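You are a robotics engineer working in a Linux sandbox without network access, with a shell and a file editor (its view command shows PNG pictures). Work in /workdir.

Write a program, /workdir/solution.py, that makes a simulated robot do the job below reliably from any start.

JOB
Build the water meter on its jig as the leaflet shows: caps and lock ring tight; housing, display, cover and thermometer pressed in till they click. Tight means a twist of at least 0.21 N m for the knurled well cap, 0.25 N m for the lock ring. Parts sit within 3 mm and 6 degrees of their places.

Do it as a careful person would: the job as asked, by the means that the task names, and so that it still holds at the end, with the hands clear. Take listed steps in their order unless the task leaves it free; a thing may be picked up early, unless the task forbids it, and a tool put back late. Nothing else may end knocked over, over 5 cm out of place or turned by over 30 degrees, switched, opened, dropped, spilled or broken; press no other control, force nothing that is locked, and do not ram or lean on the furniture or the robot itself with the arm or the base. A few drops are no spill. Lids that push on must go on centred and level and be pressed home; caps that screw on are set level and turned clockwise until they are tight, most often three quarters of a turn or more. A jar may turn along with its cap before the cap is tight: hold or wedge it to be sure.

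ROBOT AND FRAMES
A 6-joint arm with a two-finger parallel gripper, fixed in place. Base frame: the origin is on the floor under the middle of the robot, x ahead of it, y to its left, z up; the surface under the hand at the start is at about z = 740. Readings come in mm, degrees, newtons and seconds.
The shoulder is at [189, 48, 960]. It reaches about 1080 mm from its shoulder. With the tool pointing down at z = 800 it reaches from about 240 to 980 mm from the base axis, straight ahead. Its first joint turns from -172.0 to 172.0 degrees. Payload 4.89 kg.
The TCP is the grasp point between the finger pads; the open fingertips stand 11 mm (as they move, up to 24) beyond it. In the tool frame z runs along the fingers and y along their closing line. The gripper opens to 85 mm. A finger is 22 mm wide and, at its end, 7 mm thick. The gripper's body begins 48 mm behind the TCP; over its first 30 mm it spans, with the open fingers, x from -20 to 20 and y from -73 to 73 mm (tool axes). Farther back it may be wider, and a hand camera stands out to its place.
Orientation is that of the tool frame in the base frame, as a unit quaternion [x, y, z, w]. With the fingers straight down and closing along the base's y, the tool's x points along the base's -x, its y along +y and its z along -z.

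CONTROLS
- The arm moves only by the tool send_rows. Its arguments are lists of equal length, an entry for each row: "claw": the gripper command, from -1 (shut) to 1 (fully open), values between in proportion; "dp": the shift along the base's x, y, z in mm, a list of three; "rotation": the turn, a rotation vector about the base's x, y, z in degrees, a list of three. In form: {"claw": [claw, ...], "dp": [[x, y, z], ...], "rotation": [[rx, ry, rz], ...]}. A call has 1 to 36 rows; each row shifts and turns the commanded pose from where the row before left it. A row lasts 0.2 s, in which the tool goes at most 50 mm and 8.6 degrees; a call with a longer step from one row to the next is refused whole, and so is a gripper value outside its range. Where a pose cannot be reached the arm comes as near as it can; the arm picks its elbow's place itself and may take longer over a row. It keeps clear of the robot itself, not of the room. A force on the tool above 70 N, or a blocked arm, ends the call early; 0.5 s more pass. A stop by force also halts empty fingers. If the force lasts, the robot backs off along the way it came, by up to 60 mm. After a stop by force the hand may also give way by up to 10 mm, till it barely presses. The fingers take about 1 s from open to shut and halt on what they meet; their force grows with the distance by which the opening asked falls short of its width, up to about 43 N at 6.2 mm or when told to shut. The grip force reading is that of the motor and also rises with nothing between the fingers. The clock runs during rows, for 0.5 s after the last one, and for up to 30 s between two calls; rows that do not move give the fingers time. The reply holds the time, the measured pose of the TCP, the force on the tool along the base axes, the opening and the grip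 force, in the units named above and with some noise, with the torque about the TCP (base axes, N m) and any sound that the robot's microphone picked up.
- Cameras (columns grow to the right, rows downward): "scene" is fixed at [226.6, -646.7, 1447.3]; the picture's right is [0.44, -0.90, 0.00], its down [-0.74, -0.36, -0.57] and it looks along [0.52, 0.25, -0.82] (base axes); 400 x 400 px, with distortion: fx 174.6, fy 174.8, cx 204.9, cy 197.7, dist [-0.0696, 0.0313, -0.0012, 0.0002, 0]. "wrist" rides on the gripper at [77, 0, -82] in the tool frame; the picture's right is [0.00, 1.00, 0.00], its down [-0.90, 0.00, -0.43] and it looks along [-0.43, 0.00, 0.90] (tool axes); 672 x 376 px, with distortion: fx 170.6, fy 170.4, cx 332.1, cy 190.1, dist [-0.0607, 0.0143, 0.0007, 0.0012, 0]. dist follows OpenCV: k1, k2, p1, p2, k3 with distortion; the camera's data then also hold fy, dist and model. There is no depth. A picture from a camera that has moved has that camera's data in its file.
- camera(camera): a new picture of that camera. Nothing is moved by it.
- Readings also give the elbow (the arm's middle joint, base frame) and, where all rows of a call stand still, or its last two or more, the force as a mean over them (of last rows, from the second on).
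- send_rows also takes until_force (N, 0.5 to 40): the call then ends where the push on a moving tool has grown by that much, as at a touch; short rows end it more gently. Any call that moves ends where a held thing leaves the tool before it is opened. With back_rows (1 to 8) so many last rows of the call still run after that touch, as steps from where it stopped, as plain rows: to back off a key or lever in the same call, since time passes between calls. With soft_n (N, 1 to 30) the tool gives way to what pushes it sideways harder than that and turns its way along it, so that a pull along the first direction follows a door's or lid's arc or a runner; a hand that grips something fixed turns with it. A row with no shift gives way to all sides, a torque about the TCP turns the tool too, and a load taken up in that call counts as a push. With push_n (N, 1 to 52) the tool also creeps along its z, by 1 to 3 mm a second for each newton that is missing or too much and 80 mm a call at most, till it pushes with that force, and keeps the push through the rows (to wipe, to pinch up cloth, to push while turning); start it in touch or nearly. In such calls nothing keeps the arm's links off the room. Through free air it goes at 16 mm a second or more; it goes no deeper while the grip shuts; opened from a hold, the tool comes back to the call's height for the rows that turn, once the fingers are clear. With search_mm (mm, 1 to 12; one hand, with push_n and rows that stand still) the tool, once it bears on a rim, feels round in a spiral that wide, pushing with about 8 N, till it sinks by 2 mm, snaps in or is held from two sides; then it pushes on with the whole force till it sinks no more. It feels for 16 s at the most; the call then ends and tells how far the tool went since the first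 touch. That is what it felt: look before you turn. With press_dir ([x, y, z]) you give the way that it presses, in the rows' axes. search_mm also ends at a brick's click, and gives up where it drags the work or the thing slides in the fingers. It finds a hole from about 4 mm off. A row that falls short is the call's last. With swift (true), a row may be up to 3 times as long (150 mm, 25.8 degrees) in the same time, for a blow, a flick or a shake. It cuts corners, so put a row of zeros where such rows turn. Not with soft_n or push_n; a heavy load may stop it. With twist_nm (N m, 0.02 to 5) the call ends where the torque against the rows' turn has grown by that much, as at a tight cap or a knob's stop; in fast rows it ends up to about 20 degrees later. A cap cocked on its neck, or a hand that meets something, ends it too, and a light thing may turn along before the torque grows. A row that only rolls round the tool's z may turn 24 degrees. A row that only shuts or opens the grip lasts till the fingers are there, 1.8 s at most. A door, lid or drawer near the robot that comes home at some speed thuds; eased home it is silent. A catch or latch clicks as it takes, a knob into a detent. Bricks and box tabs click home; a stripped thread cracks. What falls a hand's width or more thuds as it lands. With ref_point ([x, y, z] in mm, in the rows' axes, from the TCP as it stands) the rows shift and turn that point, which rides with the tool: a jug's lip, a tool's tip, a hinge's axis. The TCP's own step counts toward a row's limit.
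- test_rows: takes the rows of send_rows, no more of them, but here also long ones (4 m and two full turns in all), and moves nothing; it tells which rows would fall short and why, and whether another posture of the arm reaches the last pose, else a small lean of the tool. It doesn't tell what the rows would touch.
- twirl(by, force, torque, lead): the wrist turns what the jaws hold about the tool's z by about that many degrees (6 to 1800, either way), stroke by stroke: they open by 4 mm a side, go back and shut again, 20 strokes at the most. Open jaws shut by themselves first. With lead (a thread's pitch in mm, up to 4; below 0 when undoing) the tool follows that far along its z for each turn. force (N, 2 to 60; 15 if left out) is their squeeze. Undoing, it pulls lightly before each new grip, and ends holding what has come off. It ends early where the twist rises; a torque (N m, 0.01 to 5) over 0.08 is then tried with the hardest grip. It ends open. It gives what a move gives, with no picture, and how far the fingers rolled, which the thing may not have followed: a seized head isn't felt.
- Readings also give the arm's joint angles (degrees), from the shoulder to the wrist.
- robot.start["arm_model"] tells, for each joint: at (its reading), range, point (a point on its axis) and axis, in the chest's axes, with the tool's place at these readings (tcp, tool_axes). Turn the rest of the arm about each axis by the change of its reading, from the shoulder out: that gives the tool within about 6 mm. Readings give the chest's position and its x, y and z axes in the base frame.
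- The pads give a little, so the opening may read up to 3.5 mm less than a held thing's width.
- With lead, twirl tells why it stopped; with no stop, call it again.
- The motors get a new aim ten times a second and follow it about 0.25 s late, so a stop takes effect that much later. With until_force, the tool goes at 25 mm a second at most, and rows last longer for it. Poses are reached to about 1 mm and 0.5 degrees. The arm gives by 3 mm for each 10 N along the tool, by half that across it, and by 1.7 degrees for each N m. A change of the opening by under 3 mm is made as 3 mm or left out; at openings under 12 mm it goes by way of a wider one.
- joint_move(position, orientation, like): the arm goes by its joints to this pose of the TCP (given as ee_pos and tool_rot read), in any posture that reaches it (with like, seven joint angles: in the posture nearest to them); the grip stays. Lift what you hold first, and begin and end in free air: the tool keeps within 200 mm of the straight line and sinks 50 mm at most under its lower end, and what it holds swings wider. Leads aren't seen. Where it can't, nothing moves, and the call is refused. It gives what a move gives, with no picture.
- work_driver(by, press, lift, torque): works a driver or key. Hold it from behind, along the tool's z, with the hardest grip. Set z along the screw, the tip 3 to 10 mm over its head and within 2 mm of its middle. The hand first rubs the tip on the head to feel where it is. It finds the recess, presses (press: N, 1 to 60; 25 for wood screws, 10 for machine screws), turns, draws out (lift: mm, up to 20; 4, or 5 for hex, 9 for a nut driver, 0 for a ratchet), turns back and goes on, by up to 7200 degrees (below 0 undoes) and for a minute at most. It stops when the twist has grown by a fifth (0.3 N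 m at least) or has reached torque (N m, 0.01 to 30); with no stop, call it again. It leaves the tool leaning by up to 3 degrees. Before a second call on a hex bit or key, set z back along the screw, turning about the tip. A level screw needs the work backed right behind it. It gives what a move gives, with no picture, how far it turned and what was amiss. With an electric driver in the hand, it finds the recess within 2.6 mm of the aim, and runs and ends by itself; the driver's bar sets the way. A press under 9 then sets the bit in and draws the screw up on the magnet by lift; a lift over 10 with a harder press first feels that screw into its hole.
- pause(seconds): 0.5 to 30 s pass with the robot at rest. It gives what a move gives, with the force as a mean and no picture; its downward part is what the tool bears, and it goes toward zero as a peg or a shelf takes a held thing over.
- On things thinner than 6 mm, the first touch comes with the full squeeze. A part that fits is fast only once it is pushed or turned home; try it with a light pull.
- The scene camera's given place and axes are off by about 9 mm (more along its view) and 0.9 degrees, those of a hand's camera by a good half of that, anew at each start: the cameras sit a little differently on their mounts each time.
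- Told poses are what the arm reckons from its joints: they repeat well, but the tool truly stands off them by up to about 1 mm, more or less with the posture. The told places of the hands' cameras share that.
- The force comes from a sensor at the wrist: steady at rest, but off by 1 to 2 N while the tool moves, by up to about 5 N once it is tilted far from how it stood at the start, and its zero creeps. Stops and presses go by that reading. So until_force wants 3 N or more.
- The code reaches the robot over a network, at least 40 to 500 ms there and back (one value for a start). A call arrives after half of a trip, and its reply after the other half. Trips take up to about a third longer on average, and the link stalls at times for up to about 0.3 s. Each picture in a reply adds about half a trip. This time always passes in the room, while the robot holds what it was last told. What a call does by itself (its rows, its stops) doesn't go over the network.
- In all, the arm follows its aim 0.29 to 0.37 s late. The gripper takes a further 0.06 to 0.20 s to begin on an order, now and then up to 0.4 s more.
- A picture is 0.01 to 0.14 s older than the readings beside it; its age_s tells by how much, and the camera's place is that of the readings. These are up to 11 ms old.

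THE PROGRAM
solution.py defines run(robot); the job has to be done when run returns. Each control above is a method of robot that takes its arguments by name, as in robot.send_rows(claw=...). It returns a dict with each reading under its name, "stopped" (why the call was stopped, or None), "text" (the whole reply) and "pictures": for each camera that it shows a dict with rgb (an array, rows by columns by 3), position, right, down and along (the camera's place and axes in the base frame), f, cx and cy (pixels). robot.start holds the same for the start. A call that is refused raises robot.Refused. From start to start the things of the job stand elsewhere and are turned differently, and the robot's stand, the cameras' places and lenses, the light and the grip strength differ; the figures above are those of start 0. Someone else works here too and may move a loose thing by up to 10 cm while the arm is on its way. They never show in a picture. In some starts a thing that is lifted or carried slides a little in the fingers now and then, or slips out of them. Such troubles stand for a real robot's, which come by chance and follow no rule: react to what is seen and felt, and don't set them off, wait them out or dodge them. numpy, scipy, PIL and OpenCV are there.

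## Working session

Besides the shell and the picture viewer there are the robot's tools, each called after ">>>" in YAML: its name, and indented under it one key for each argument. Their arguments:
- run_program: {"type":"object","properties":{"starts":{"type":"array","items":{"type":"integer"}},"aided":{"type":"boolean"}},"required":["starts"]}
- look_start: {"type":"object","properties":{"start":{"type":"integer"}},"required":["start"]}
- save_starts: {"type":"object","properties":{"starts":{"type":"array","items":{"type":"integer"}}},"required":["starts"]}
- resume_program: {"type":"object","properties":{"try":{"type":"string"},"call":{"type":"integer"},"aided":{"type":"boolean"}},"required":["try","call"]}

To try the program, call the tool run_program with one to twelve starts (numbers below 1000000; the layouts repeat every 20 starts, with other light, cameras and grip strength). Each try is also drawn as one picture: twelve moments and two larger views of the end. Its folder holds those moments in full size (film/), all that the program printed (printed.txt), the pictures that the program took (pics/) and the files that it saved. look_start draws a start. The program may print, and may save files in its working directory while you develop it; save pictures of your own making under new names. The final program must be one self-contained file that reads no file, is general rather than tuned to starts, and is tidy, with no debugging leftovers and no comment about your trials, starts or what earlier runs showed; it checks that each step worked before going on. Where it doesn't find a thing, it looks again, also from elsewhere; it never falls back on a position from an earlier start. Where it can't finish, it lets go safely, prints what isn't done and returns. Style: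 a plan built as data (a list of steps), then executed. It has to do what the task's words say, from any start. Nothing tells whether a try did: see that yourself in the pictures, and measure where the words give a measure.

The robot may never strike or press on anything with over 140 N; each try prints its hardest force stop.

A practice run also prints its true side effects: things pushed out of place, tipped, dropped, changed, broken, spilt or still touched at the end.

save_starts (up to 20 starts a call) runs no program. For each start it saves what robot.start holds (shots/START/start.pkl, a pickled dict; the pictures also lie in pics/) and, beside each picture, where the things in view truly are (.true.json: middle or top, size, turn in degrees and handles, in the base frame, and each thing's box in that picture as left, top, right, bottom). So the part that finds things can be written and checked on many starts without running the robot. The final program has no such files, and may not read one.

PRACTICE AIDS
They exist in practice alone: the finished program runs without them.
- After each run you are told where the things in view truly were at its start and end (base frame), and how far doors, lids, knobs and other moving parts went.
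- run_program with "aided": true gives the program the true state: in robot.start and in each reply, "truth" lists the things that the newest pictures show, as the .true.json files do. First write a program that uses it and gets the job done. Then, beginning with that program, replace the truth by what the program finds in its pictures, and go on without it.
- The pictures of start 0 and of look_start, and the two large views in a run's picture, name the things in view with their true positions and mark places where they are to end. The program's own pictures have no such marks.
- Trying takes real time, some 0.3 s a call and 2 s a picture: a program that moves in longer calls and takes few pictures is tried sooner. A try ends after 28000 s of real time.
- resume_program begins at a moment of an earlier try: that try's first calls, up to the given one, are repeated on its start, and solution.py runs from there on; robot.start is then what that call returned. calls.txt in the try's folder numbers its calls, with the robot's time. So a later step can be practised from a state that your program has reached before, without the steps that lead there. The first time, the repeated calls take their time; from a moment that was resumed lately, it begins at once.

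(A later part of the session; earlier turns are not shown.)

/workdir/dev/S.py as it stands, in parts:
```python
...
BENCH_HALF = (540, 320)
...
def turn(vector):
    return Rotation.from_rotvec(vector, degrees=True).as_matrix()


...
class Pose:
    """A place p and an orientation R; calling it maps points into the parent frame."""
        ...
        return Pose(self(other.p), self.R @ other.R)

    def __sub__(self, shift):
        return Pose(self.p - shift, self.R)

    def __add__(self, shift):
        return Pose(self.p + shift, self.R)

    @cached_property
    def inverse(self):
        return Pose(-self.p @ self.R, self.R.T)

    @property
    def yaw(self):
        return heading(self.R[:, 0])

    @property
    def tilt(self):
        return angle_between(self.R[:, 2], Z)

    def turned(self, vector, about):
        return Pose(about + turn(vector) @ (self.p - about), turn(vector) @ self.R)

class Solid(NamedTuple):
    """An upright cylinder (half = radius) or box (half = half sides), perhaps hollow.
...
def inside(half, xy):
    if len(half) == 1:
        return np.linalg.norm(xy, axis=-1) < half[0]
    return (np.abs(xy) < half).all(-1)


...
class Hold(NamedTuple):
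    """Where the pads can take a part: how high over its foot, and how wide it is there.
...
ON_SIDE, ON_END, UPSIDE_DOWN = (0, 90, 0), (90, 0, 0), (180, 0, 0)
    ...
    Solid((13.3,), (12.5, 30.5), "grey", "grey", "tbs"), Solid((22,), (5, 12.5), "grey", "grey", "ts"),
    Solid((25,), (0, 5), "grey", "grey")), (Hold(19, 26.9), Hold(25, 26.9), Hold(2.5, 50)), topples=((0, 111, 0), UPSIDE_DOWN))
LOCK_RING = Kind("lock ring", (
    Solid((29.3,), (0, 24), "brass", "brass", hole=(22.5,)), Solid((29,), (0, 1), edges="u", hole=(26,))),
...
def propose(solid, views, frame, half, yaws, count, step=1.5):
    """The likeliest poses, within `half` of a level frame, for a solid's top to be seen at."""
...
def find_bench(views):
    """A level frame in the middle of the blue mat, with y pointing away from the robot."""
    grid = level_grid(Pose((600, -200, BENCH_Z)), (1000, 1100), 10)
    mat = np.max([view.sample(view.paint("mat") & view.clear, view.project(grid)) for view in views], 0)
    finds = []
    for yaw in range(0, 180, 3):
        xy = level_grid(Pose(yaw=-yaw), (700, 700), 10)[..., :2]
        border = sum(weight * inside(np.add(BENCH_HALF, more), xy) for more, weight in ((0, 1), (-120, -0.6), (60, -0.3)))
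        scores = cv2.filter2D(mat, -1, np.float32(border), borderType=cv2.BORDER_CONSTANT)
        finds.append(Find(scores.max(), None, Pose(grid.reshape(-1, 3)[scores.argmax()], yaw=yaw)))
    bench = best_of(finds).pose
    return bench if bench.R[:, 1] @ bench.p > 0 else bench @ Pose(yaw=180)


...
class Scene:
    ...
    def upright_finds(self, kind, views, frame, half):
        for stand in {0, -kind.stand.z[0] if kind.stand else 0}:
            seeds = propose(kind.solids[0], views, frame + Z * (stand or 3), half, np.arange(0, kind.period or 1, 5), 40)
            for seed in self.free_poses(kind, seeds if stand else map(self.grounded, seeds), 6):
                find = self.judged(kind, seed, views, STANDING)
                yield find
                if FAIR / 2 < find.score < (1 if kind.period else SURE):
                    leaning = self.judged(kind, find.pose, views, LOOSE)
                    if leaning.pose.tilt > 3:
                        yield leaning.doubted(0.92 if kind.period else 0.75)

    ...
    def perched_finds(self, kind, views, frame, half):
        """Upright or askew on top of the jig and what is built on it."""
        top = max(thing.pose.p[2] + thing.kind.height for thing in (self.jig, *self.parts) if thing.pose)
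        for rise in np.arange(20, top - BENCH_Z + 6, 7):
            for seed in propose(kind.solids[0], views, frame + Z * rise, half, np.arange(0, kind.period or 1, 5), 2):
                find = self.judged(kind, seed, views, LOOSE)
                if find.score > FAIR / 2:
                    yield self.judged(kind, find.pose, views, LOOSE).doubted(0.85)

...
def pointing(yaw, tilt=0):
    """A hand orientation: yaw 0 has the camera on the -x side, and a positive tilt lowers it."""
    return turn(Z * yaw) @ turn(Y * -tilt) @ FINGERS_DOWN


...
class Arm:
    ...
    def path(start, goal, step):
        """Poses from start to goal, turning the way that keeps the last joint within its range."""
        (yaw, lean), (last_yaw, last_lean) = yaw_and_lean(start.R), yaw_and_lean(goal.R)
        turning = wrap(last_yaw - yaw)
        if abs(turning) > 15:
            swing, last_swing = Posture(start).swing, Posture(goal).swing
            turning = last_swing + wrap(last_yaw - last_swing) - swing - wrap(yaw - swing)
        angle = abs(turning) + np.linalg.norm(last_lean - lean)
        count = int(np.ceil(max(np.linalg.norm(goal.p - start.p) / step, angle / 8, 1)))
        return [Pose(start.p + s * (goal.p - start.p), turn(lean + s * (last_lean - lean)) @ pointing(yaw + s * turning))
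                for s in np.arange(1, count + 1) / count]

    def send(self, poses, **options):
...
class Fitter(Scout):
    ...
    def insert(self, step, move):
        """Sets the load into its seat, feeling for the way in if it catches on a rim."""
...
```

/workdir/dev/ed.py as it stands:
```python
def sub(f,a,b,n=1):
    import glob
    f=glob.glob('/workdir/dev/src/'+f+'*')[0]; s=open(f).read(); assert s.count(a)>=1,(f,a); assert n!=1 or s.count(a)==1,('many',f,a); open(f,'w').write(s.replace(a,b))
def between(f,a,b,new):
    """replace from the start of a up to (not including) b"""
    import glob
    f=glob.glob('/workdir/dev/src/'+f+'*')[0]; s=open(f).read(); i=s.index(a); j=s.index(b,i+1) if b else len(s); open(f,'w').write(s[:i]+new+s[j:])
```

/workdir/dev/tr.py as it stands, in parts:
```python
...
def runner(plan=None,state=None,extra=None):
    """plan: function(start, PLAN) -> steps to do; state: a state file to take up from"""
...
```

```bash
cd /workdir/dev; python3 - <<'EOF'
from ed import *
sub('b_','''    Solid((25,), (0, 5), "grey", "grey")), (Hold(19, 26.9), Hold(25, 26.9), Hold(2.5, 50)), topples=((0, 111, 0), UPSIDE_DOWN))''','''    Solid((25,), (0, 5), "grey", "grey")),
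    (Hold(19, 26.9), Hold(25, 26.9), Hold(2.5, 50)), topples=((0, 111, 0), UPSIDE_DOWN))''')
sub('d_','''        border = sum(weight * inside(np.add(BENCH_HALF, more), xy) for more, weight in ((0, 1), (-120, -0.6), (60, -0.3)))''','''        border = sum(weight * inside(np.add(BENCH_HALF, more), xy)
                     for more, weight in ((0, 1), (-120, -0.6), (60, -0.3)))''')
sub('d_','''        for stand in {0, -kind.stand.z[0] if kind.stand else 0}:
            seeds = propose(kind.solids[0], views, frame + Z * (stand or 3), half, np.arange(0, kind.period or 1, 5), 40)''','''        for stand in {0, -kind.stand.z[0] if kind.stand else 0}:
            seeds = propose(kind.solids[0], views, frame + Z * (stand or 3), half, kind.yaws, 40)''')
sub('d_','half, np.arange(0, kind.period or 1, 5), 2):','half, kind.yaws, 2):')
sub('b_','''    @cached_property
    def end_for_end''','''    @cached_property
    def yaws(self):
        """The turns in which to look for it."""
        return np.arange(0, self.period or 1, 5)

    @cached_property
    def end_for_end''')
sub('e_','''        return [Pose(start.p + s * (goal.p - start.p), turn(lean + s * (last_lean - lean)) @ pointing(yaw + s * turning))
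''','''        return [Pose(start.p + s * (goal.p - start.p),
                     turn(lean + s * (last_lean - lean)) @ pointing(yaw + s * turning))
''')
EOF
sh build.sh; awk 'length>120' S.py; python3 -c "import S"; cat > ../solution.py <<'EOF'
import sys
sys.path.insert(0, "/workdir/dev")
import tr
run = tr.runner()
EOF
cat src/c_vision.py
```

```text
# ---------------------------------------------------------------- pictures

# Colour names as ranges of hue (degrees), saturation and brightness.
PAINTS = {
    "brass": ((15, 60), (0.2, 1), (0.1, 1)), "orange": ((0, 28), (0.55, 1), (0.25, 1)),
    "red": ((-25, 12), (0.3, 1), (0.2, 1)), "yellow": ((35, 68), (0.45, 1), (0.25, 1)),
    "green": ((105, 165), (0.3, 1), (0.15, 1)), "blue": ((215, 242), (0.42, 1), (0.1, 1)),
    "purple": ((250, 332), (0.2, 1), (0.05, 1)), "pale": ((0, 360), (0, 0.3), (0.38, 1)),
    "light": ((0, 360), (0, 0.25), (0.4, 1)), "grey": ((0, 360), (0, 0.33), (0.12, 1)),
    "dark": ((0, 360), (0, 1), (0, 0.4)), "mat": ((190, 230), (0.27, 1), (0.15, 1)),
}


class Slack(NamedTuple):
    """How far a fit may plausibly shift and turn a pose, along its frame's axes."""
    shift: tuple
    turn: tuple
    axes: np.ndarray = np.eye(3)


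STANDING = Slack((5, 5, 0), (0, 0, 10))
LOOSE = Slack((5, 5, 3), (15, 15, 15))


class Camera:
    """The correction to a camera's told pose, shared by all its pictures."""

    def __init__(self):
        self.mount = Pose()


class View:
    """One picture, with the hand's pose and opening if the fingers show in it."""

    def __init__(self, picture, camera, hand=None, width=85):
        axes = np.array([picture["right"], picture["down"], picture["along"]], float).T
        self.told = Pose(picture["position"], Rotation.from_matrix(axes).as_matrix())
        self.focal = np.array([picture["f"], picture.get("fy", picture["f"])])
        self.centre = np.array([picture["cx"], picture["cy"]])
        self.dist = picture.get("dist", np.zeros(5))
        self.camera, self.hand, self.width = camera, hand, width
        self.rgb = cv2.GaussianBlur(np.asarray(picture["rgb"], np.float32) / 255, (0, 0), 0.6)
        self.paints = {}

    @property
    def pose(self):
        return self.told @ self.camera.mount

    def project(self, points):
        q = self.pose.inverse(points)
        xy = q[..., :2] / np.maximum(q[..., 2:], 1e-3)
        x, y = xy[..., 0], xy[..., 1]
        r2 = x * x + y * y
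        k1, k2, p1, p2, k3 = self.dist
        radial = 1 + r2 * (k1 + r2 * (k2 + r2 * k3))
        bent = np.stack([x * radial + 2 * p1 * x * y + p2 * (r2 + 2 * x * x),
                         y * radial + 2 * p2 * x * y + p1 * (r2 + 2 * y * y)], -1)
        return np.where(r2[..., None] < 6, bent * self.focal + self.centre, -99)

    def sample(self, image, pixels, how=cv2.INTER_LINEAR):
        pixels = np.asarray(pixels, np.float32)
        if pixels.ndim == 2:
            return self.sample(image, pixels[:, None], how)[:, 0]
        values = cv2.remap(image, pixels, None, how)
        return values / np.float32(255) if values.dtype == np.uint8 else values

    @cached_property
    def clear(self):
        """A mask of where the picture shows the room: not on the hand, nor along the border."""
        mask = np.zeros(self.rgb.shape[:2], np.uint8)
        mask[3:-3, 3:-3] = 255
        for solid in hand_solids(self.width)[:-2] if self.hand else ():
            pixels = self.project(self.hand(skin((solid,), 4)[0]))
            if (pixels[:, 0] > -99).any():
                hull = cv2.convexHull(pixels[pixels[:, 0] > -99].astype(np.int32))
                cv2.fillPoly(mask, [hull], 0)
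                cv2.polylines(mask, [hull], True, 0, 6)
        return mask

    @cached_property
    def grain(self):
        """The usual difference between neighbouring pixels."""
        return 0.004 + np.median(np.linalg.norm(np.diff(self.rgb[:200], axis=1), axis=2))

    def shows(self, points):
        return self.sample(self.clear, self.project(points)) > 0.99

    def paint(self, name):
        """A mask of how well each pixel has the named colour."""
        if name not in self.paints:
            hue, saturation, value = cv2.split(cv2.cvtColor(self.rgb, cv2.COLOR_RGB2HSV))
            hues, saturations, values = PAINTS[name]
            misses = [(np.abs(wrap(hue - np.mean(hues))) - (hues[1] - hues[0]) / 2) / 10,
                      (saturations[0] - saturation) / 0.1, (saturation - saturations[1]) / 0.1,
                      (values[0] - value) / 0.1, (value - values[1]) / 0.1]
            self.paints[name] = np.uint8(255 * np.clip(1 - np.max(misses, 0), 0, 1))
        return self.paints[name]

    def edges(self, kind, pose, span, cover=()):
        """Looks up to `span` pixels to both sides of the model's edges for the picture's.

        Gives the edge points, each one's movement in the picture per mm, the offset of the edge
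        found, and how distinct that is. `cover` lists (solids, pose) that may be in front.
        """
        points, ways = outline(kind.solids, pose.inverse(self.pose.p), max(1.5, kind.radius / 25))
        points, ways = pose(points), ways @ pose.R.T
        seen = self.shows(points) if len(points) else np.zeros(0, bool)
        for solids, place in cover:
            seen &= ~hidden(solids, place.inverse(points), place.inverse(self.pose.p))
        points, ways = points[seen], ways[seen]
        if not len(points):
            return points, points, np.zeros(0), np.zeros(0)
        pixels = self.project(points)
        slopes = self.project(points[:, None] + 0.1 * np.eye(3)) - pixels[:, None]
        along = unit(np.einsum("nk,nkj->nj", ways, slopes))
        across = along[:, ::-1] * (-1, 1)
        stops = np.arange(-span - 1, span + 1.01, 0.5)
        lines = pixels[:, None] + stops[:, None] * across[:, None]
        left, middle, right = (self.sample(self.rgb, lines + s * along[:, None], cv2.INTER_CUBIC)
                               for s in (-1, 0, 1))
        profile = (left + 2 * middle + right) / 4
        rise = np.linalg.norm(profile[:, 2:] - profile[:, :-2], axis=2)
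        drift = np.linalg.norm(right - left, axis=2)[:, 2:-2] / 2
        before, peak, after = rise[:, :-2], rise[:, 1:-1], rise[:, 2:]
        offsets = stops[2:-2] + 0.25 * (before - after) / np.minimum(before - 2 * peak + after, -1e-9)
        quality = np.maximum(peak ** 2 - drift ** 2, 0) / (peak ** 2 + drift ** 2 + (2.5 * self.grain) ** 2)
        quality *= (peak >= before) & (peak >= after)
        merit = quality * peak ** 0.3 * np.exp(-0.5 * (stops[2:-2] / span) ** 2)
        best = np.arange(len(points)), merit.argmax(1)
        return (points, 10 * np.einsum("nkj,nj->nk", slopes, across),
                np.clip(offsets[best], -span - 1, span + 1), quality[best])

    def colour_match(self, kind, pose, cover=()):
        """For the model's painted points in sight, how well the picture has their colour."""
        points, normals, paints = skin(kind.solids, max(2, round(kind.radius / 6)))
        eye = pose.inverse(self.pose.p)
        facing = (unit(eye - points) * normals).sum(1)
        seen = (paints != "") & (facing > 0.25) & ~hidden(kind.solids, points + 0.2 * normals, eye)
        points = pose(points)
        seen &= self.shows(points)
        for solids, place in cover:
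            seen &= ~hidden(solids, place.inverse(points), place.inverse(self.pose.p))
        return np.concatenate([self.sample(self.paint(name), self.project(points[seen & (paints == name)]))
                               for name in set(paints[seen])] + [np.zeros(0)])


# ---------------------------------------------------------------- fitting models

def robust_solve(jacobian, offsets, quality, sigma, drift, softness):
    """The step that best meets the offsets, given a prior that `drift` is within `sigma`."""
    prior = 1 / np.maximum(sigma, 1e-4) ** 2
    step = np.zeros(len(prior))
    for _ in range(5):
        weight = 3 * quality / (1 + ((offsets - jacobian @ step) / softness) ** 2)
        step = np.linalg.solve((jacobian.T * weight) @ jacobian + np.diag(prior),
                               jacobian.T @ (weight * offsets) - prior * drift)
    return step


def twist_rows(points, slopes, about, axes):
    return np.c_[slopes @ axes, np.radians(np.cross(points - about, slopes)) @ axes]


def fit(kind, pose, views, slack, spans=(3, 2, 1.5, 1), cover=()):
    """Moves a pose until the model's edges lie on those of the pictures."""
    drift = np.zeros(6)
    for span in spans:
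        points, slopes, offsets, quality = map(
            np.concatenate, zip(*(view.edges(kind, pose, span, cover) for view in views)))
        middle = pose(Z * kind.height / 2)
        step = robust_solve(twist_rows(points, slopes, middle, slack.axes), offsets, quality,
                            np.r_[slack.shift, slack.turn], drift, span / 3)
        pose = pose.turned(slack.axes @ step[3:], middle) + slack.axes @ step[:3]
        drift += step
    return pose


def agreement(kind, pose, views, cover=()):
    """For each edge point, how well (0 to 1) the pictures bear out this pose by edges and colours."""
    _, _, offsets, quality = map(np.concatenate, zip(*(v.edges(kind, pose, 1.5, cover) for v in views)))
    colours = np.concatenate([view.colour_match(kind, pose, cover) for view in views])
    if len(offsets) < 10 or len(colours) < 3:
        return np.zeros(1)
    return quality * np.exp(-0.5 * (offsets / 0.7) ** 2) * colours.mean()


def match(kind, pose, views, cover=()):
    return agreement(kind, pose, views, cover).mean()


def calibrate(camera, things, views, spans):
    """Fits the camera's mount together with the poses of things that stand on the bench."""
    sigma = np.r_[8, 8, 8, 0.8, 0.8, 0.8, np.tile((9, 9, 0, 0, 0, 9), len(things))]
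    drift = np.r_[camera.mount.p, turn_of(camera.mount.R), np.zeros(6 * len(things))]
    for span in spans:
        rows = []
        for (k, thing), view in product(enumerate(things), views):
            points, slopes, offsets, quality = view.edges(thing.kind, thing.pose, span)
            jacobian = np.zeros((len(points), len(sigma)))
            jacobian[:, :6] = -twist_rows(points, slopes, view.pose.p, view.pose.R)
            jacobian[:, 6 * k + 6:6 * k + 12] = twist_rows(points, slopes, thing.pose.p, np.eye(3))
            rows.append((jacobian, offsets, quality))
        step = robust_solve(*map(np.concatenate, zip(*rows)), sigma, drift, span / 3)
        drift += step
        camera.mount = camera.mount @ Pose(step[:3], turn(step[3:6]))
        for thing, change in zip(things, step[6:].reshape(-1, 6)):
            thing.pose = thing.pose.turned(change[3:], thing.pose.p) + change[:3]


def level_grid(frame, half, step):
    xs, ys = (np.arange(-h, h + step / 2, step) for h in half)
    return frame(np.dstack([*np.meshgrid(xs, ys), np.zeros((len(ys), len(xs)))]))


def face_kernels(solid, yaw, step):
    """Correlation kernels for a solid's top: its rim's directions (doubled angles) and its face."""
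    reach = int(np.linalg.norm(solid.half) / step) + 2
    xy = level_grid(Pose(yaw=-yaw), (reach * step,) * 2, step)[..., :2]
    face = inside(solid.half, xy) & ~(inside(solid.hole, xy) if solid.hole else False)
    rim = np.zeros(face.shape, complex)
    for half in filter(None, (solid.half, solid.hole if "h" in solid.edges else ())):
        points, normals = (a @ turn(Z * yaw).T for a in loop(half, step / 2))
        columns, rows = np.round(points[:, :2] / step + reach).astype(int).T
        np.add.at(rim, (rows, columns), (normals[:, 0] + 1j * normals[:, 1]) ** 2)
    rim /= np.abs(rim).sum()
    return [k.astype(np.float32) for k in (rim.real, rim.imag, face / face.sum())]


def propose(solid, views, frame, half, yaws, count, step=1.5):
    """The likeliest poses, within `half` of a level frame, for a solid's top to be seen at."""
    grid = level_grid(frame + Z * solid.z[1], half, step)
    grid = grid[:len(grid) // 6 * 6, :grid.shape[1] // 6 * 6]
    layers, total = np.zeros((3, *grid.shape[:2]), np.float32), 1e-9
    coarse = cv2.resize(grid, None, fx=1 / 6, fy=1 / 6)
    for view in views:
        pixels, to_eye = view.project(coarse), view.pose.p - coarse
        weight = (100 * unit(to_eye)[..., 2] / np.linalg.norm(to_eye, axis=2)) ** 3
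        weight *= cv2.erode(1.0 * (pixels[..., 0] != -99), np.ones((3, 3)))
        pixels, weight = (cv2.resize(a.astype(np.float32), None, fx=6, fy=6) for a in (pixels, weight))
        weight *= cv2.erode(view.sample(view.clear, pixels), np.ones((3, 3)))
        flat = view.sample(view.rgb, pixels)
        gx, gy = (cv2.Sobel(flat, cv2.CV_32F, *d) / 8 for d in ((1, 0), (0, 1)))
        xx, yy, xy = (cv2.transform(a, np.ones((1, 3))) for a in (gx * gx, gy * gy, gx * gy))
        power = xx + yy + float(2 * view.grain) ** 2
        layers += weight * np.array([(xx - yy) / power, 2 * xy / power, view.sample(view.paint(solid.top), pixels)])
        total += weight
    layers /= total
    best, best_yaw = np.zeros((2, *grid.shape[:2]), np.float32)
    for yaw in yaws:
        a, b, colour = (cv2.filter2D(layer, -1, kernel, borderType=cv2.BORDER_CONSTANT)
                        for layer, kernel in zip(layers, face_kernels(solid, yaw, step)))
        score = colour * (0.2 + a + b)
        best_yaw[score > best] = yaw
        best = np.maximum(best, score)
    peaks = np.argwhere((best == maximum_filter(best, 7)) & (best > 0.05))
    peaks = peaks[np.argsort(-best[tuple(peaks.T)])[:count]]
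    return [Pose(grid[i, j] - Z * solid.z[1], yaw=frame.yaw + best_yaw[i, j]) for i, j in peaks]
```

>>> run_program:
  starts: [140,147,148,149,150,153,156,157,159,144,145,154]
  aided: true

```text
start 140: the program crashed; ended at 44 s after 30 calls; force stops 0; side effects: none; picture: runs/018_start140/film.png
truly, at the start (base frame, mm): mesh strainer middle [765.0, -236.0, 763.0], turned 34.0 degrees; non-return cartridge middle [814.0, -143.0, 763.0], turned -62.0 degrees; measuring chamber middle [698.0, -52.0, 763.0], turned -89.0 degrees; impeller middle [800.0, -98.0, 771.0], turned -8.0 degrees; drive magnet middle [340.0, -431.0, 748.0], turned -34.0 degrees; bowl seal middle [782.0, -1.0, 752.0], turned -138.0 degrees; sealing bell middle [900.0, -139.0, 759.0], turned 39.0 degrees; shield ring middle [342.0, -505.0, 750.0], turned 55.0 degrees; lithium cell middle [331.0, -559.0, 757.0], turned 44.0 degrees; lithium cell middle [471.0, -413.0, 753.0], turned 48.0 degrees; meter circuit board middle [263.0, -547.0, 759.0], turned -136.0 degrees; knurled well cap middle [865.0, -72.0, 755.0], turned -118.0 degrees; knurled well cap middle [792.0, -202.0, 755.0], turned 45.0 degrees; lock ring middle [648.0, -121.0, 756.0], turned -138.0 degrees; head housing middle [415.0, -574.0, 763.0], turned -136.0 degrees; display block middle [475.0, -488.0, 752.0], turned 98.0 degrees
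truly, at the end (base frame, mm): mesh strainer middle [765.0, -236.0, 763.0], turned 34.0 degrees; non-return cartridge middle [814.0, -143.0, 763.0], turned -62.0 degrees; measuring chamber middle [698.0, -52.0, 763.0], turned -89.0 degrees; impeller middle [800.0, -98.0, 771.0], turned -8.0 degrees; drive magnet middle [340.0, -431.0, 748.0], turned -34.0 degrees; bowl seal middle [782.0, -1.0, 752.0], turned -138.0 degrees; sealing bell middle [900.0, -139.0, 759.0], turned 39.0 degrees; shield ring middle [342.0, -505.0, 750.0], turned 55.0 degrees; lithium cell middle [331.0, -559.0, 757.0], turned 44.0 degrees; lithium cell middle [471.0, -413.0, 753.0], turned 48.0 degrees; meter circuit board middle [263.0, -547.0, 759.0], turned -136.0 degrees; knurled well cap middle [865.0, -72.0, 755.0], turned -118.0 degrees; knurled well cap middle [792.0, -202.0, 755.0], turned 45.0 degrees; lock ring middle [648.0, -121.0, 756.0], turned -138.0 degrees; head housing middle [415.0, -574.0, 763.0], turned -136.0 degrees; display block middle [475.0, -488.0, 752.0], turned 98.0 degrees
Traceback (most recent call last):
  File "/workdir/dev/tr.py", line 108, in run
    else: S.run(spy)
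          ~~~~~^^^^^
  File "/workdir/dev/S.py", line 1624, in run
    fitter.take_bearings([step.kind for step in PLAN])
    ~~~~~~~~~~~~~~~~~~~~^^^^^^^^^^^^^^^^^^^^^^^^^^^^^^
  File "/workdir/dev/tr.py", line 46, in f
    try: r=g(self,*a,**k)
           ~^^^^^^^^^^^^^
  File "/workdir/dev/S.py", line 1287, in take_bearings
    scene.assign([find for kind in scene.lost_kinds() if kind.stands
    ~~~~~~~~~~~~^^^^^^^^^^^^^^^^^^^^^^^^^^^^^^^^^^^^^^^^^^^^^^^^^^^^
  File "/workdir/dev/tr.py", line 80, in assign
    before={id(p) for p in self.parts if p.pose}; asg(self,finds,least)
                                                  ~~~^^^^^^^^^^^^^^^^^^
  File "/workdir/dev/S.py", line 942, in assign
    for score, kind, pose in sorted(finds, key=lambda find: -find.score):
        ^^^^^^^^^^^^^^^^^
ValueError: too many values to unpack (expected 3)

start 147: the program crashed; ended at 49 s after 30 calls; force stops 0; side effects: none; picture: runs/018_start147/film.png
truly, at the start (base frame, mm): mesh strainer middle [803.0, -105.0, 763.0], turned 138.0 degrees; measuring chamber middle [719.0, -72.0, 763.0], turned -162.0 degrees; impeller middle [743.0, -166.0, 771.0], turned 133.0 degrees; drive magnet middle [383.0, -356.0, 748.0], turned 145.0 degrees; bowl seal middle [768.0, 118.0, 752.0], turned -138.0 degrees; sealing bell middle [707.0, 34.0, 759.0], turned 155.0 degrees; shield ring middle [439.0, -387.0, 750.0], turned -127.0 degrees; lithium cell middle [267.0, -321.0, 753.0], turned -93.0 degrees; lithium cell middle [317.0, -479.0, 757.0], turned -121.0 degrees; meter circuit board middle [253.0, -464.0, 759.0], turned -135.0 degrees; knurled well cap middle [796.0, 27.0, 755.0], turned -52.0 degrees; knurled well cap middle [859.0, -9.0,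 755.0], turned 149.0 degrees; lock ring middle [634.0, -3.0, 756.0], turned -138.0 degrees; head housing middle [405.0, -489.0, 763.0], turned -135.0 degrees; display block middle [414.0, -306.0, 750.0], turned 80.0 degrees; head cover middle [341.0, -552.0, 764.0], turned -135.0 degrees
truly, at the end (base frame, mm): non-return cartridge middle [787.0, 72.0, 763.0], turned 145.0 degrees; measuring chamber middle [719.0, -72.0, 763.0], turned -162.0 degrees; impeller middle [743.0, -166.0, 771.0], turned 133.0 degrees; drive magnet middle [383.0, -356.0, 748.0], turned 145.0 degrees; bowl seal middle [768.0, 118.0, 752.0], turned -138.0 degrees; sealing bell middle [707.0, 34.0, 759.0], turned 155.0 degrees; shield ring middle [439.0, -387.0, 750.0], turned -127.0 degrees; lithium cell middle [267.0, -321.0, 753.0], turned -93.0 degrees; lithium cell middle [317.0, -479.0, 757.0], turned -121.0 degrees; meter circuit board middle [253.0, -464.0, 759.0], turned -135.0 degrees; knurled well cap middle [796.0, 27.0, 755.0], turned -52.0 degrees; knurled well cap middle [859.0, -9.0, 755.0], turned 149.0 degrees; lock ring middle [634.0, -3.0, 756.0], turned -138.0 degrees; head housing middle [405.0, -489.0, 763.0], turned -135.0 degrees; display block middle [414.0, -306.0, 750.0], turned 80.0 degrees; head cover middle [341.0, -552.0, 764.0], turned -135.0 degrees
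Traceback (most recent call last):
  File "/workdir/dev/tr.py", line 108, in run
    else: S.run(spy)
          ~~~~~^^^^^
  File "/workdir/dev/S.py", line 1624, in run
    fitter.take_bearings([step.kind for step in PLAN])
    ~~~~~~~~~~~~~~~~~~~~^^^^^^^^^^^^^^^^^^^^^^^^^^^^^^
  File "/workdir/dev/tr.py", line 46, in f
    try: r=g(self,*a,**k)
           ~^^^^^^^^^^^^^
  File "/workdir/dev/S.py", line 1287, in take_bearings
    scene.assign([find for kind in scene.lost_kinds() if kind.stands
    ~~~~~~~~~~~~^^^^^^^^^^^^^^^^^^^^^^^^^^^^^^^^^^^^^^^^^^^^^^^^^^^^
  File "/workdir/dev/tr.py", line 80, in assign
    before={id(p) for p in self.parts if p.pose}; asg(self,finds,least)
                                                  ~~~^^^^^^^^^^^^^^^^^^
  File "/workdir/dev/S.py", line 942, in assign
    for score, kind, pose in sorted(finds, key=lambda find: -find.score):
        ^^^^^^^^^^^^^^^^^
ValueError: too many values to unpack (expected 3)

start 148: the program crashed; ended at 44 s after 30 calls; force stops 0; side effects: none; picture: runs/018_start148/film.png
truly, at the start (base frame, mm): mesh strainer middle [848.0, -278.0, 759.0], turned -45.0 degrees; non-return cartridge middle [691.0, -35.0, 759.0], turned 23.0 degrees; measuring chamber middle [862.0, -182.0, 763.0], turned -80.0 degrees; impeller middle [811.0, -148.0, 771.0], turned -72.0 degrees; drive magnet middle [394.0, -510.0, 748.0], turned 100.0 degrees; bowl seal middle [784.0, -24.0, 752.0], turned -135.0 degrees; sealing bell middle [658.0, -130.0, 759.0], turned 80.0 degrees; shield ring middle [490.0, -550.0, 750.0], turned -140.0 degrees; lithium cell middle [332.0, -393.0, 747.0], turned 39.0 degrees; lithium cell middle [328.0, -521.0, 757.0], turned -65.0 degrees; meter circuit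 board middle [280.0, -555.0, 759.0], turned -140.0 degrees; knurled well cap middle [742.0, -100.0, 755.0], turned 46.0 degrees; knurled well cap middle [902.0, -143.0, 755.0], turned -135.0 degrees; lock ring middle [721.0, -220.0, 756.0], turned 17.0 degrees; head housing middle [429.0, -594.0, 763.0], turned -140.0 degrees; display block middle [458.0, -419.0, 750.0], turned 28.0 degrees
truly, at the end (base frame, mm): mesh strainer middle [848.0, -278.0, 759.0], turned -45.0 degrees; non-return cartridge middle [691.0, -35.0, 759.0], turned 23.0 degrees; measuring chamber middle [862.0, -182.0, 763.0], turned -80.0 degrees; impeller middle [811.0, -148.0, 771.0], turned -72.0 degrees; drive magnet middle [394.0, -510.0, 748.0], turned 100.0 degrees; bowl seal middle [784.0, -24.0, 752.0], turned -135.0 degrees; sealing bell middle [658.0, -130.0, 759.0], turned 80.0 degrees; shield ring middle [490.0, -550.0, 750.0], turned -140.0 degrees; lithium cell middle [332.0, -393.0, 747.0], turned 39.0 degrees; lithium cell middle [328.0, -521.0, 757.0], turned -65.0 degrees; meter circuit board middle [280.0, -555.0, 759.0], turned -140.0 degrees; knurled well cap middle [742.0, -100.0, 755.0], turned 46.0 degrees; knurled well cap middle [902.0, -143.0, 755.0], turned -135.0 degrees; lock ring middle [721.0, -220.0, 756.0], turned 17.0 degrees; head housing middle [429.0, -594.0, 763.0], turned -140.0 degrees; display block middle [458.0, -419.0, 750.0], turned 28.0 degrees
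Traceback (most recent call last):
  File "/workdir/dev/tr.py", line 108, in run
    else: S.run(spy)
          ~~~~~^^^^^
  File "/workdir/dev/S.py", line 1624, in run
    fitter.take_bearings([step.kind for step in PLAN])
    ~~~~~~~~~~~~~~~~~~~~^^^^^^^^^^^^^^^^^^^^^^^^^^^^^^
  File "/workdir/dev/tr.py", line 46, in f
    try: r=g(self,*a,**k)
           ~^^^^^^^^^^^^^
  File "/workdir/dev/S.py", line 1287, in take_bearings
    scene.assign([find for kind in scene.lost_kinds() if kind.stands
    ~~~~~~~~~~~~^^^^^^^^^^^^^^^^^^^^^^^^^^^^^^^^^^^^^^^^^^^^^^^^^^^^
  File "/workdir/dev/tr.py", line 80, in assign
    before={id(p) for p in self.parts if p.pose}; asg(self,finds,least)
                                                  ~~~^^^^^^^^^^^^^^^^^^
  File "/workdir/dev/S.py", line 942, in assign
    for score, kind, pose in sorted(finds, key=lambda find: -find.score):
        ^^^^^^^^^^^^^^^^^
ValueError: too many values to unpack (expected 3)

start 149: the program crashed; ended at 46 s after 29 calls; force stops 0; side effects: none; picture: runs/018_start149/film.png
truly, at the start (base frame, mm): mesh strainer middle [945.0, -140.0, 763.0], turned 42.0 degrees; non-return cartridge middle [769.0, -66.0, 759.0], turned -72.0 degrees; measuring chamber middle [855.0, -241.0, 763.0], turned 123.0 degrees; impeller middle [942.0, -242.0, 771.0], turned -143.0 degrees; drive magnet middle [429.0, -500.0, 748.0], turned 97.0 degrees; bowl seal middle [914.0, -27.0, 752.0], turned -132.0 degrees; sealing bell middle [864.0, -124.0, 759.0], turned 142.0 degrees; shield ring middle [527.0, -512.0, 750.0], turned 12.0 degrees; lithium cell middle [456.0, -472.0, 757.0], turned 102.0 degrees; lithium cell middle [376.0, -474.0, 757.0], turned -94.0 degrees; meter circuit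 board middle [368.0, -594.0, 759.0], turned -124.0 degrees; knurled well cap middle [980.0, -106.0, 755.0], turned 74.0 degrees; knurled well cap middle [1041.0, -156.0, 755.0], turned -170.0 degrees; lock ring middle [793.0, -161.0, 756.0], turned -132.0 degrees; head housing middle [522.0, -588.0, 763.0], turned -124.0 degrees; display block middle [510.0, -353.0, 748.0], turned 108.0 degrees
truly, at the end (base frame, mm): mesh strainer middle [945.0, -140.0, 763.0], turned 42.0 degrees; non-return cartridge middle [769.0, -66.0, 759.0], turned -72.0 degrees; measuring chamber middle [855.0, -241.0, 763.0], turned 123.0 degrees; impeller middle [942.0, -242.0, 771.0], turned -143.0 degrees; drive magnet middle [429.0, -500.0, 748.0], turned 97.0 degrees; bowl seal middle [914.0, -27.0, 752.0], turned -132.0 degrees; sealing bell middle [864.0, -124.0, 759.0], turned 142.0 degrees; shield ring middle [527.0, -512.0, 750.0], turned 12.0 degrees; lithium cell middle [456.0, -472.0, 757.0], turned 102.0 degrees; lithium cell middle [376.0, -474.0, 757.0], turned -94.0 degrees; meter circuit board middle [368.0, -594.0, 759.0], turned -124.0 degrees; knurled well cap middle [980.0, -106.0, 755.0], turned 74.0 degrees; knurled well cap middle [1041.0, -156.0, 755.0], turned -170.0 degrees; lock ring middle [793.0, -161.0, 756.0], turned -132.0 degrees; head housing middle [522.0, -588.0, 763.0], turned -124.0 degrees; display block middle [510.0, -353.0, 748.0], turned 108.0 degrees
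Traceback (most recent call last):
  File "/workdir/dev/tr.py", line 108, in run
    else: S.run(spy)
          ~~~~~^^^^^
  File "/workdir/dev/S.py", line 1624, in run
    fitter.take_bearings([step.kind for step in PLAN])
    ~~~~~~~~~~~~~~~~~~~~^^^^^^^^^^^^^^^^^^^^^^^^^^^^^^
  File "/workdir/dev/tr.py", line 46, in f
    try: r=g(self,*a,**k)
           ~^^^^^^^^^^^^^
  File "/workdir/dev/S.py", line 1287, in take_bearings
    scene.assign([find for kind in scene.lost_kinds() if kind.stands
    ~~~~~~~~~~~~^^^^^^^^^^^^^^^^^^^^^^^^^^^^^^^^^^^^^^^^^^^^^^^^^^^^
  File "/workdir/dev/tr.py", line 80, in assign
    before={id(p) for p in self.parts if p.pose}; asg(self,finds,least)
                                                  ~~~^^^^^^^^^^^^^^^^^^
  File "/workdir/dev/S.py", line 942, in assign
    for score, kind, pose in sorted(finds, key=lambda find: -find.score):
        ^^^^^^^^^^^^^^^^^
ValueError: too many values to unpack (expected 3)

start 150: the program crashed; ended at 53 s after 30 calls; force stops 0; side effects: none; picture: runs/018_start150/film.png
truly, at the start (base frame, mm): mesh strainer middle [738.0, -187.0, 763.0], turned -178.0 degrees; non-return cartridge middle [715.0, -279.0, 759.0], turned 142.0 degrees; measuring chamber middle [656.0, -167.0, 763.0], turned 150.0 degrees; impeller middle [627.0, -107.0, 771.0], turned 112.0 degrees; drive magnet middle [422.0, -354.0, 744.0], turned 76.0 degrees; bowl seal middle [734.0, 37.0, 752.0], turned -139.0 degrees; sealing bell middle [712.0, -72.0, 759.0], turned -156.0 degrees; shield ring middle [446.0, -450.0, 750.0], turned 97.0 degrees; lithium cell middle [273.0, -423.0, 757.0], turned -144.0 degrees; lithium cell middle [375.0, -401.0, 757.0], turned -38.0 degrees; meter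 circuit board middle [229.0, -490.0, 759.0], turned -139.0 degrees; knurled well cap middle [616.0, -38.0, 755.0], turned 145.0 degrees; knurled well cap middle [765.0, -130.0, 755.0], turned -155.0 degrees; lock ring middle [835.0, -80.0, 756.0], turned 35.0 degrees; head housing middle [380.0, -524.0, 763.0], turned -139.0 degrees; display block middle [373.0, -283.0, 748.0], turned 9.0 degrees
truly, at the end (base frame, mm): mesh strainer middle [738.0, -187.0, 763.0], turned -178.0 degrees; non-return cartridge middle [715.0, -279.0, 759.0], turned 142.0 degrees; measuring chamber middle [656.0, -167.0, 763.0], turned 150.0 degrees; impeller middle [627.0, -107.0, 771.0], turned 112.0 degrees; drive magnet middle [422.0, -354.0, 744.0], turned 76.0 degrees; bowl seal middle [734.0, 37.0, 752.0], turned -139.0 degrees; sealing bell middle [712.0, -72.0, 759.0], turned -156.0 degrees; shield ring middle [446.0, -450.0, 750.0], turned 97.0 degrees; lithium cell middle [273.0, -423.0, 757.0], turned -144.0 degrees; lithium cell middle [375.0, -401.0, 757.0], turned -38.0 degrees; meter circuit board middle [229.0, -490.0, 759.0], turned -139.0 degrees; knurled well cap middle [616.0, -38.0, 755.0], turned 145.0 degrees; knurled well cap middle [765.0, -130.0, 755.0], turned -155.0 degrees; lock ring middle [835.0, -80.0, 756.0], turned 35.0 degrees; head housing middle [380.0, -524.0, 763.0], turned -139.0 degrees; display block middle [373.0, -283.0, 748.0], turned 9.0 degrees
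Traceback (most recent call last):
  File "/workdir/dev/tr.py", line 108, in run
    else: S.run(spy)
          ~~~~~^^^^^
  File "/workdir/dev/S.py", line 1624, in run
    fitter.take_bearings([step.kind for step in PLAN])
    ~~~~~~~~~~~~~~~~~~~~^^^^^^^^^^^^^^^^^^^^^^^^^^^^^^
  File "/workdir/dev/tr.py", line 46, in f
    try: r=g(self,*a,**k)
           ~^^^^^^^^^^^^^
  File "/workdir/dev/S.py", line 1287, in take_bearings
    scene.assign([find for kind in scene.lost_kinds() if kind.stands
    ~~~~~~~~~~~~^^^^^^^^^^^^^^^^^^^^^^^^^^^^^^^^^^^^^^^^^^^^^^^^^^^^
  File "/workdir/dev/tr.py", line 80, in assign
    before={id(p) for p in self.parts if p.pose}; asg(self,finds,least)
                                                  ~~~^^^^^^^^^^^^^^^^^^
  File "/workdir/dev/S.py", line 942, in assign
    for score, kind, pose in sorted(finds, key=lambda find: -find.score):
        ^^^^^^^^^^^^^^^^^
ValueError: too many values to unpack (expected 3)

start 153: the program crashed; ended at 42 s after 29 calls; force stops 0; side effects: none; picture: runs/018_start153/film.png
truly, at the start (base frame, mm): measuring chamber middle [756.0, -142.0, 763.0], turned -51.0 degrees; impeller middle [778.0, -241.0, 771.0], turned -175.0 degrees; drive magnet middle [425.0, -354.0, 748.0], turned 152.0 degrees; bowl seal middle [819.0, 11.0, 752.0], turned -135.0 degrees; sealing bell middle [768.0, -57.0, 759.0], turned 158.0 degrees; shield ring middle [571.0, -506.0, 750.0], turned -102.0 degrees; lithium cell middle [559.0, -412.0, 753.0], turned -66.0 degrees; lithium cell middle [423.0, -446.0, 757.0], turned -50.0 degrees; meter circuit board middle [329.0, -514.0, 759.0], turned -139.0 degrees; knurled well cap middle [875.0, -82.0, 755.0], turned -43.0 degrees; knurled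 well cap middle [895.0, -127.0, 755.0], turned -130.0 degrees; lock ring middle [692.0, -116.0, 756.0], turned -135.0 degrees; head housing middle [466.0, -536.0, 763.0], turned -162.0 degrees; display block middle [306.0, -420.0, 750.0], turned 114.0 degrees; head cover middle [411.0, -608.0, 764.0], turned -139.0 degrees; plug-in thermometer middle [272.0, -490.0, 751.0], turned 53.0 degrees
truly, at the end (base frame, mm): non-return cartridge middle [912.0, -218.0, 759.0], turned -116.0 degrees; measuring chamber middle [756.0, -142.0, 763.0], turned -51.0 degrees; impeller middle [778.0, -241.0, 771.0], turned -175.0 degrees; drive magnet middle [425.0, -354.0, 748.0], turned 152.0 degrees; bowl seal middle [819.0, 11.0, 752.0], turned -135.0 degrees; sealing bell middle [768.0, -57.0, 759.0], turned 158.0 degrees; shield ring middle [571.0, -506.0, 750.0], turned -102.0 degrees; lithium cell middle [559.0, -412.0, 753.0], turned -66.0 degrees; lithium cell middle [423.0, -446.0, 757.0], turned -50.0 degrees; meter circuit board middle [329.0, -514.0, 759.0], turned -139.0 degrees; knurled well cap middle [875.0, -82.0, 755.0], turned -43.0 degrees; knurled well cap middle [895.0, -127.0, 755.0], turned -130.0 degrees; lock ring middle [692.0, -116.0, 756.0], turned -135.0 degrees; head housing middle [466.0, -536.0, 763.0], turned -162.0 degrees; display block middle [306.0, -420.0, 750.0], turned 114.0 degrees; head cover middle [411.0, -608.0, 764.0], turned -139.0 degrees
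Traceback (most recent call last):
  File "/workdir/dev/tr.py", line 108, in run
    else: S.run(spy)
          ~~~~~^^^^^
  File "/workdir/dev/S.py", line 1624, in run
    fitter.take_bearings([step.kind for step in PLAN])
    ~~~~~~~~~~~~~~~~~~~~^^^^^^^^^^^^^^^^^^^^^^^^^^^^^^
  File "/workdir/dev/tr.py", line 46, in f
    try: r=g(self,*a,**k)
           ~^^^^^^^^^^^^^
  File "/workdir/dev/S.py", line 1287, in take_bearings
    scene.assign([find for kind in scene.lost_kinds() if kind.stands
    ~~~~~~~~~~~~^^^^^^^^^^^^^^^^^^^^^^^^^^^^^^^^^^^^^^^^^^^^^^^^^^^^
  File "/workdir/dev/tr.py", line 80, in assign
    before={id(p) for p in self.parts if p.pose}; asg(self,finds,least)
                                                  ~~~^^^^^^^^^^^^^^^^^^
  File "/workdir/dev/S.py", line 942, in assign
    for score, kind, pose in sorted(finds, key=lambda find: -find.score):
        ^^^^^^^^^^^^^^^^^
ValueError: too many values to unpack (expected 3)

start 156: the program crashed; ended at 48 s after 29 calls; force stops 0; side effects: none; picture: runs/018_start156/film.png
truly, at the start (base frame, mm): mesh strainer middle [744.0, -306.0, 763.0], turned 145.0 degrees; non-return cartridge middle [717.0, -276.0, 763.0], turned -166.0 degrees; measuring chamber middle [776.0, -202.0, 763.0], turned -105.0 degrees; impeller middle [761.0, -135.0, 771.0], turned -176.0 degrees; drive magnet middle [458.0, -530.0, 748.0], turned 176.0 degrees; bowl seal middle [795.0, -45.0, 752.0], turned -148.0 degrees; sealing bell middle [718.0, -92.0, 759.0], turned -148.0 degrees; shield ring middle [501.0, -578.0, 750.0], turned 170.0 degrees; lithium cell middle [392.0, -371.0, 753.0], turned -8.0 degrees; lithium cell middle [179.0, -549.0, 753.0], turned 62.0 degrees; meter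 circuit board middle [264.0, -578.0, 759.0], turned -135.0 degrees; knurled well cap middle [826.0, -158.0, 755.0], turned -145.0 degrees; knurled well cap middle [833.0, -94.0, 755.0], turned 70.0 degrees; lock ring middle [641.0, -139.0, 756.0], turned -148.0 degrees; head housing middle [416.0, -603.0, 763.0], turned -135.0 degrees; display block middle [286.0, -484.0, 752.0], turned 13.0 degrees
truly, at the end (base frame, mm): mesh strainer middle [744.0, -306.0, 763.0], turned 145.0 degrees; non-return cartridge middle [717.0, -276.0, 763.0], turned -166.0 degrees; measuring chamber middle [776.0, -202.0, 763.0], turned -105.0 degrees; impeller middle [761.0, -135.0, 771.0], turned -176.0 degrees; drive magnet middle [458.0, -530.0, 748.0], turned 176.0 degrees; bowl seal middle [795.0, -45.0, 752.0], turned -148.0 degrees; sealing bell middle [718.0, -92.0, 759.0], turned -148.0 degrees; shield ring middle [501.0, -578.0, 750.0], turned 170.0 degrees; lithium cell middle [392.0, -371.0, 753.0], turned -8.0 degrees; lithium cell middle [179.0, -549.0, 753.0], turned 62.0 degrees; meter circuit board middle [264.0, -578.0, 759.0], turned -135.0 degrees; knurled well cap middle [826.0, -158.0, 755.0], turned -145.0 degrees; knurled well cap middle [833.0, -94.0, 755.0], turned 70.0 degrees; lock ring middle [641.0, -139.0, 756.0], turned -148.0 degrees; head housing middle [416.0, -603.0, 763.0], turned -135.0 degrees; display block middle [286.0, -484.0, 752.0], turned 13.0 degrees
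Traceback (most recent call last):
  File "/workdir/dev/tr.py", line 108, in run
    else: S.run(spy)
          ~~~~~^^^^^
  File "/workdir/dev/S.py", line 1624, in run
    fitter.take_bearings([step.kind for step in PLAN])
    ~~~~~~~~~~~~~~~~~~~~^^^^^^^^^^^^^^^^^^^^^^^^^^^^^^
  File "/workdir/dev/tr.py", line 46, in f
    try: r=g(self,*a,**k)
           ~^^^^^^^^^^^^^
  File "/workdir/dev/S.py", line 1287, in take_bearings
    scene.assign([find for kind in scene.lost_kinds() if kind.stands
    ~~~~~~~~~~~~^^^^^^^^^^^^^^^^^^^^^^^^^^^^^^^^^^^^^^^^^^^^^^^^^^^^
  File "/workdir/dev/tr.py", line 80, in assign
    before={id(p) for p in self.parts if p.pose}; asg(self,finds,least)
                                                  ~~~^^^^^^^^^^^^^^^^^^
  File "/workdir/dev/S.py", line 942, in assign
    for score, kind, pose in sorted(finds, key=lambda find: -find.score):
        ^^^^^^^^^^^^^^^^^
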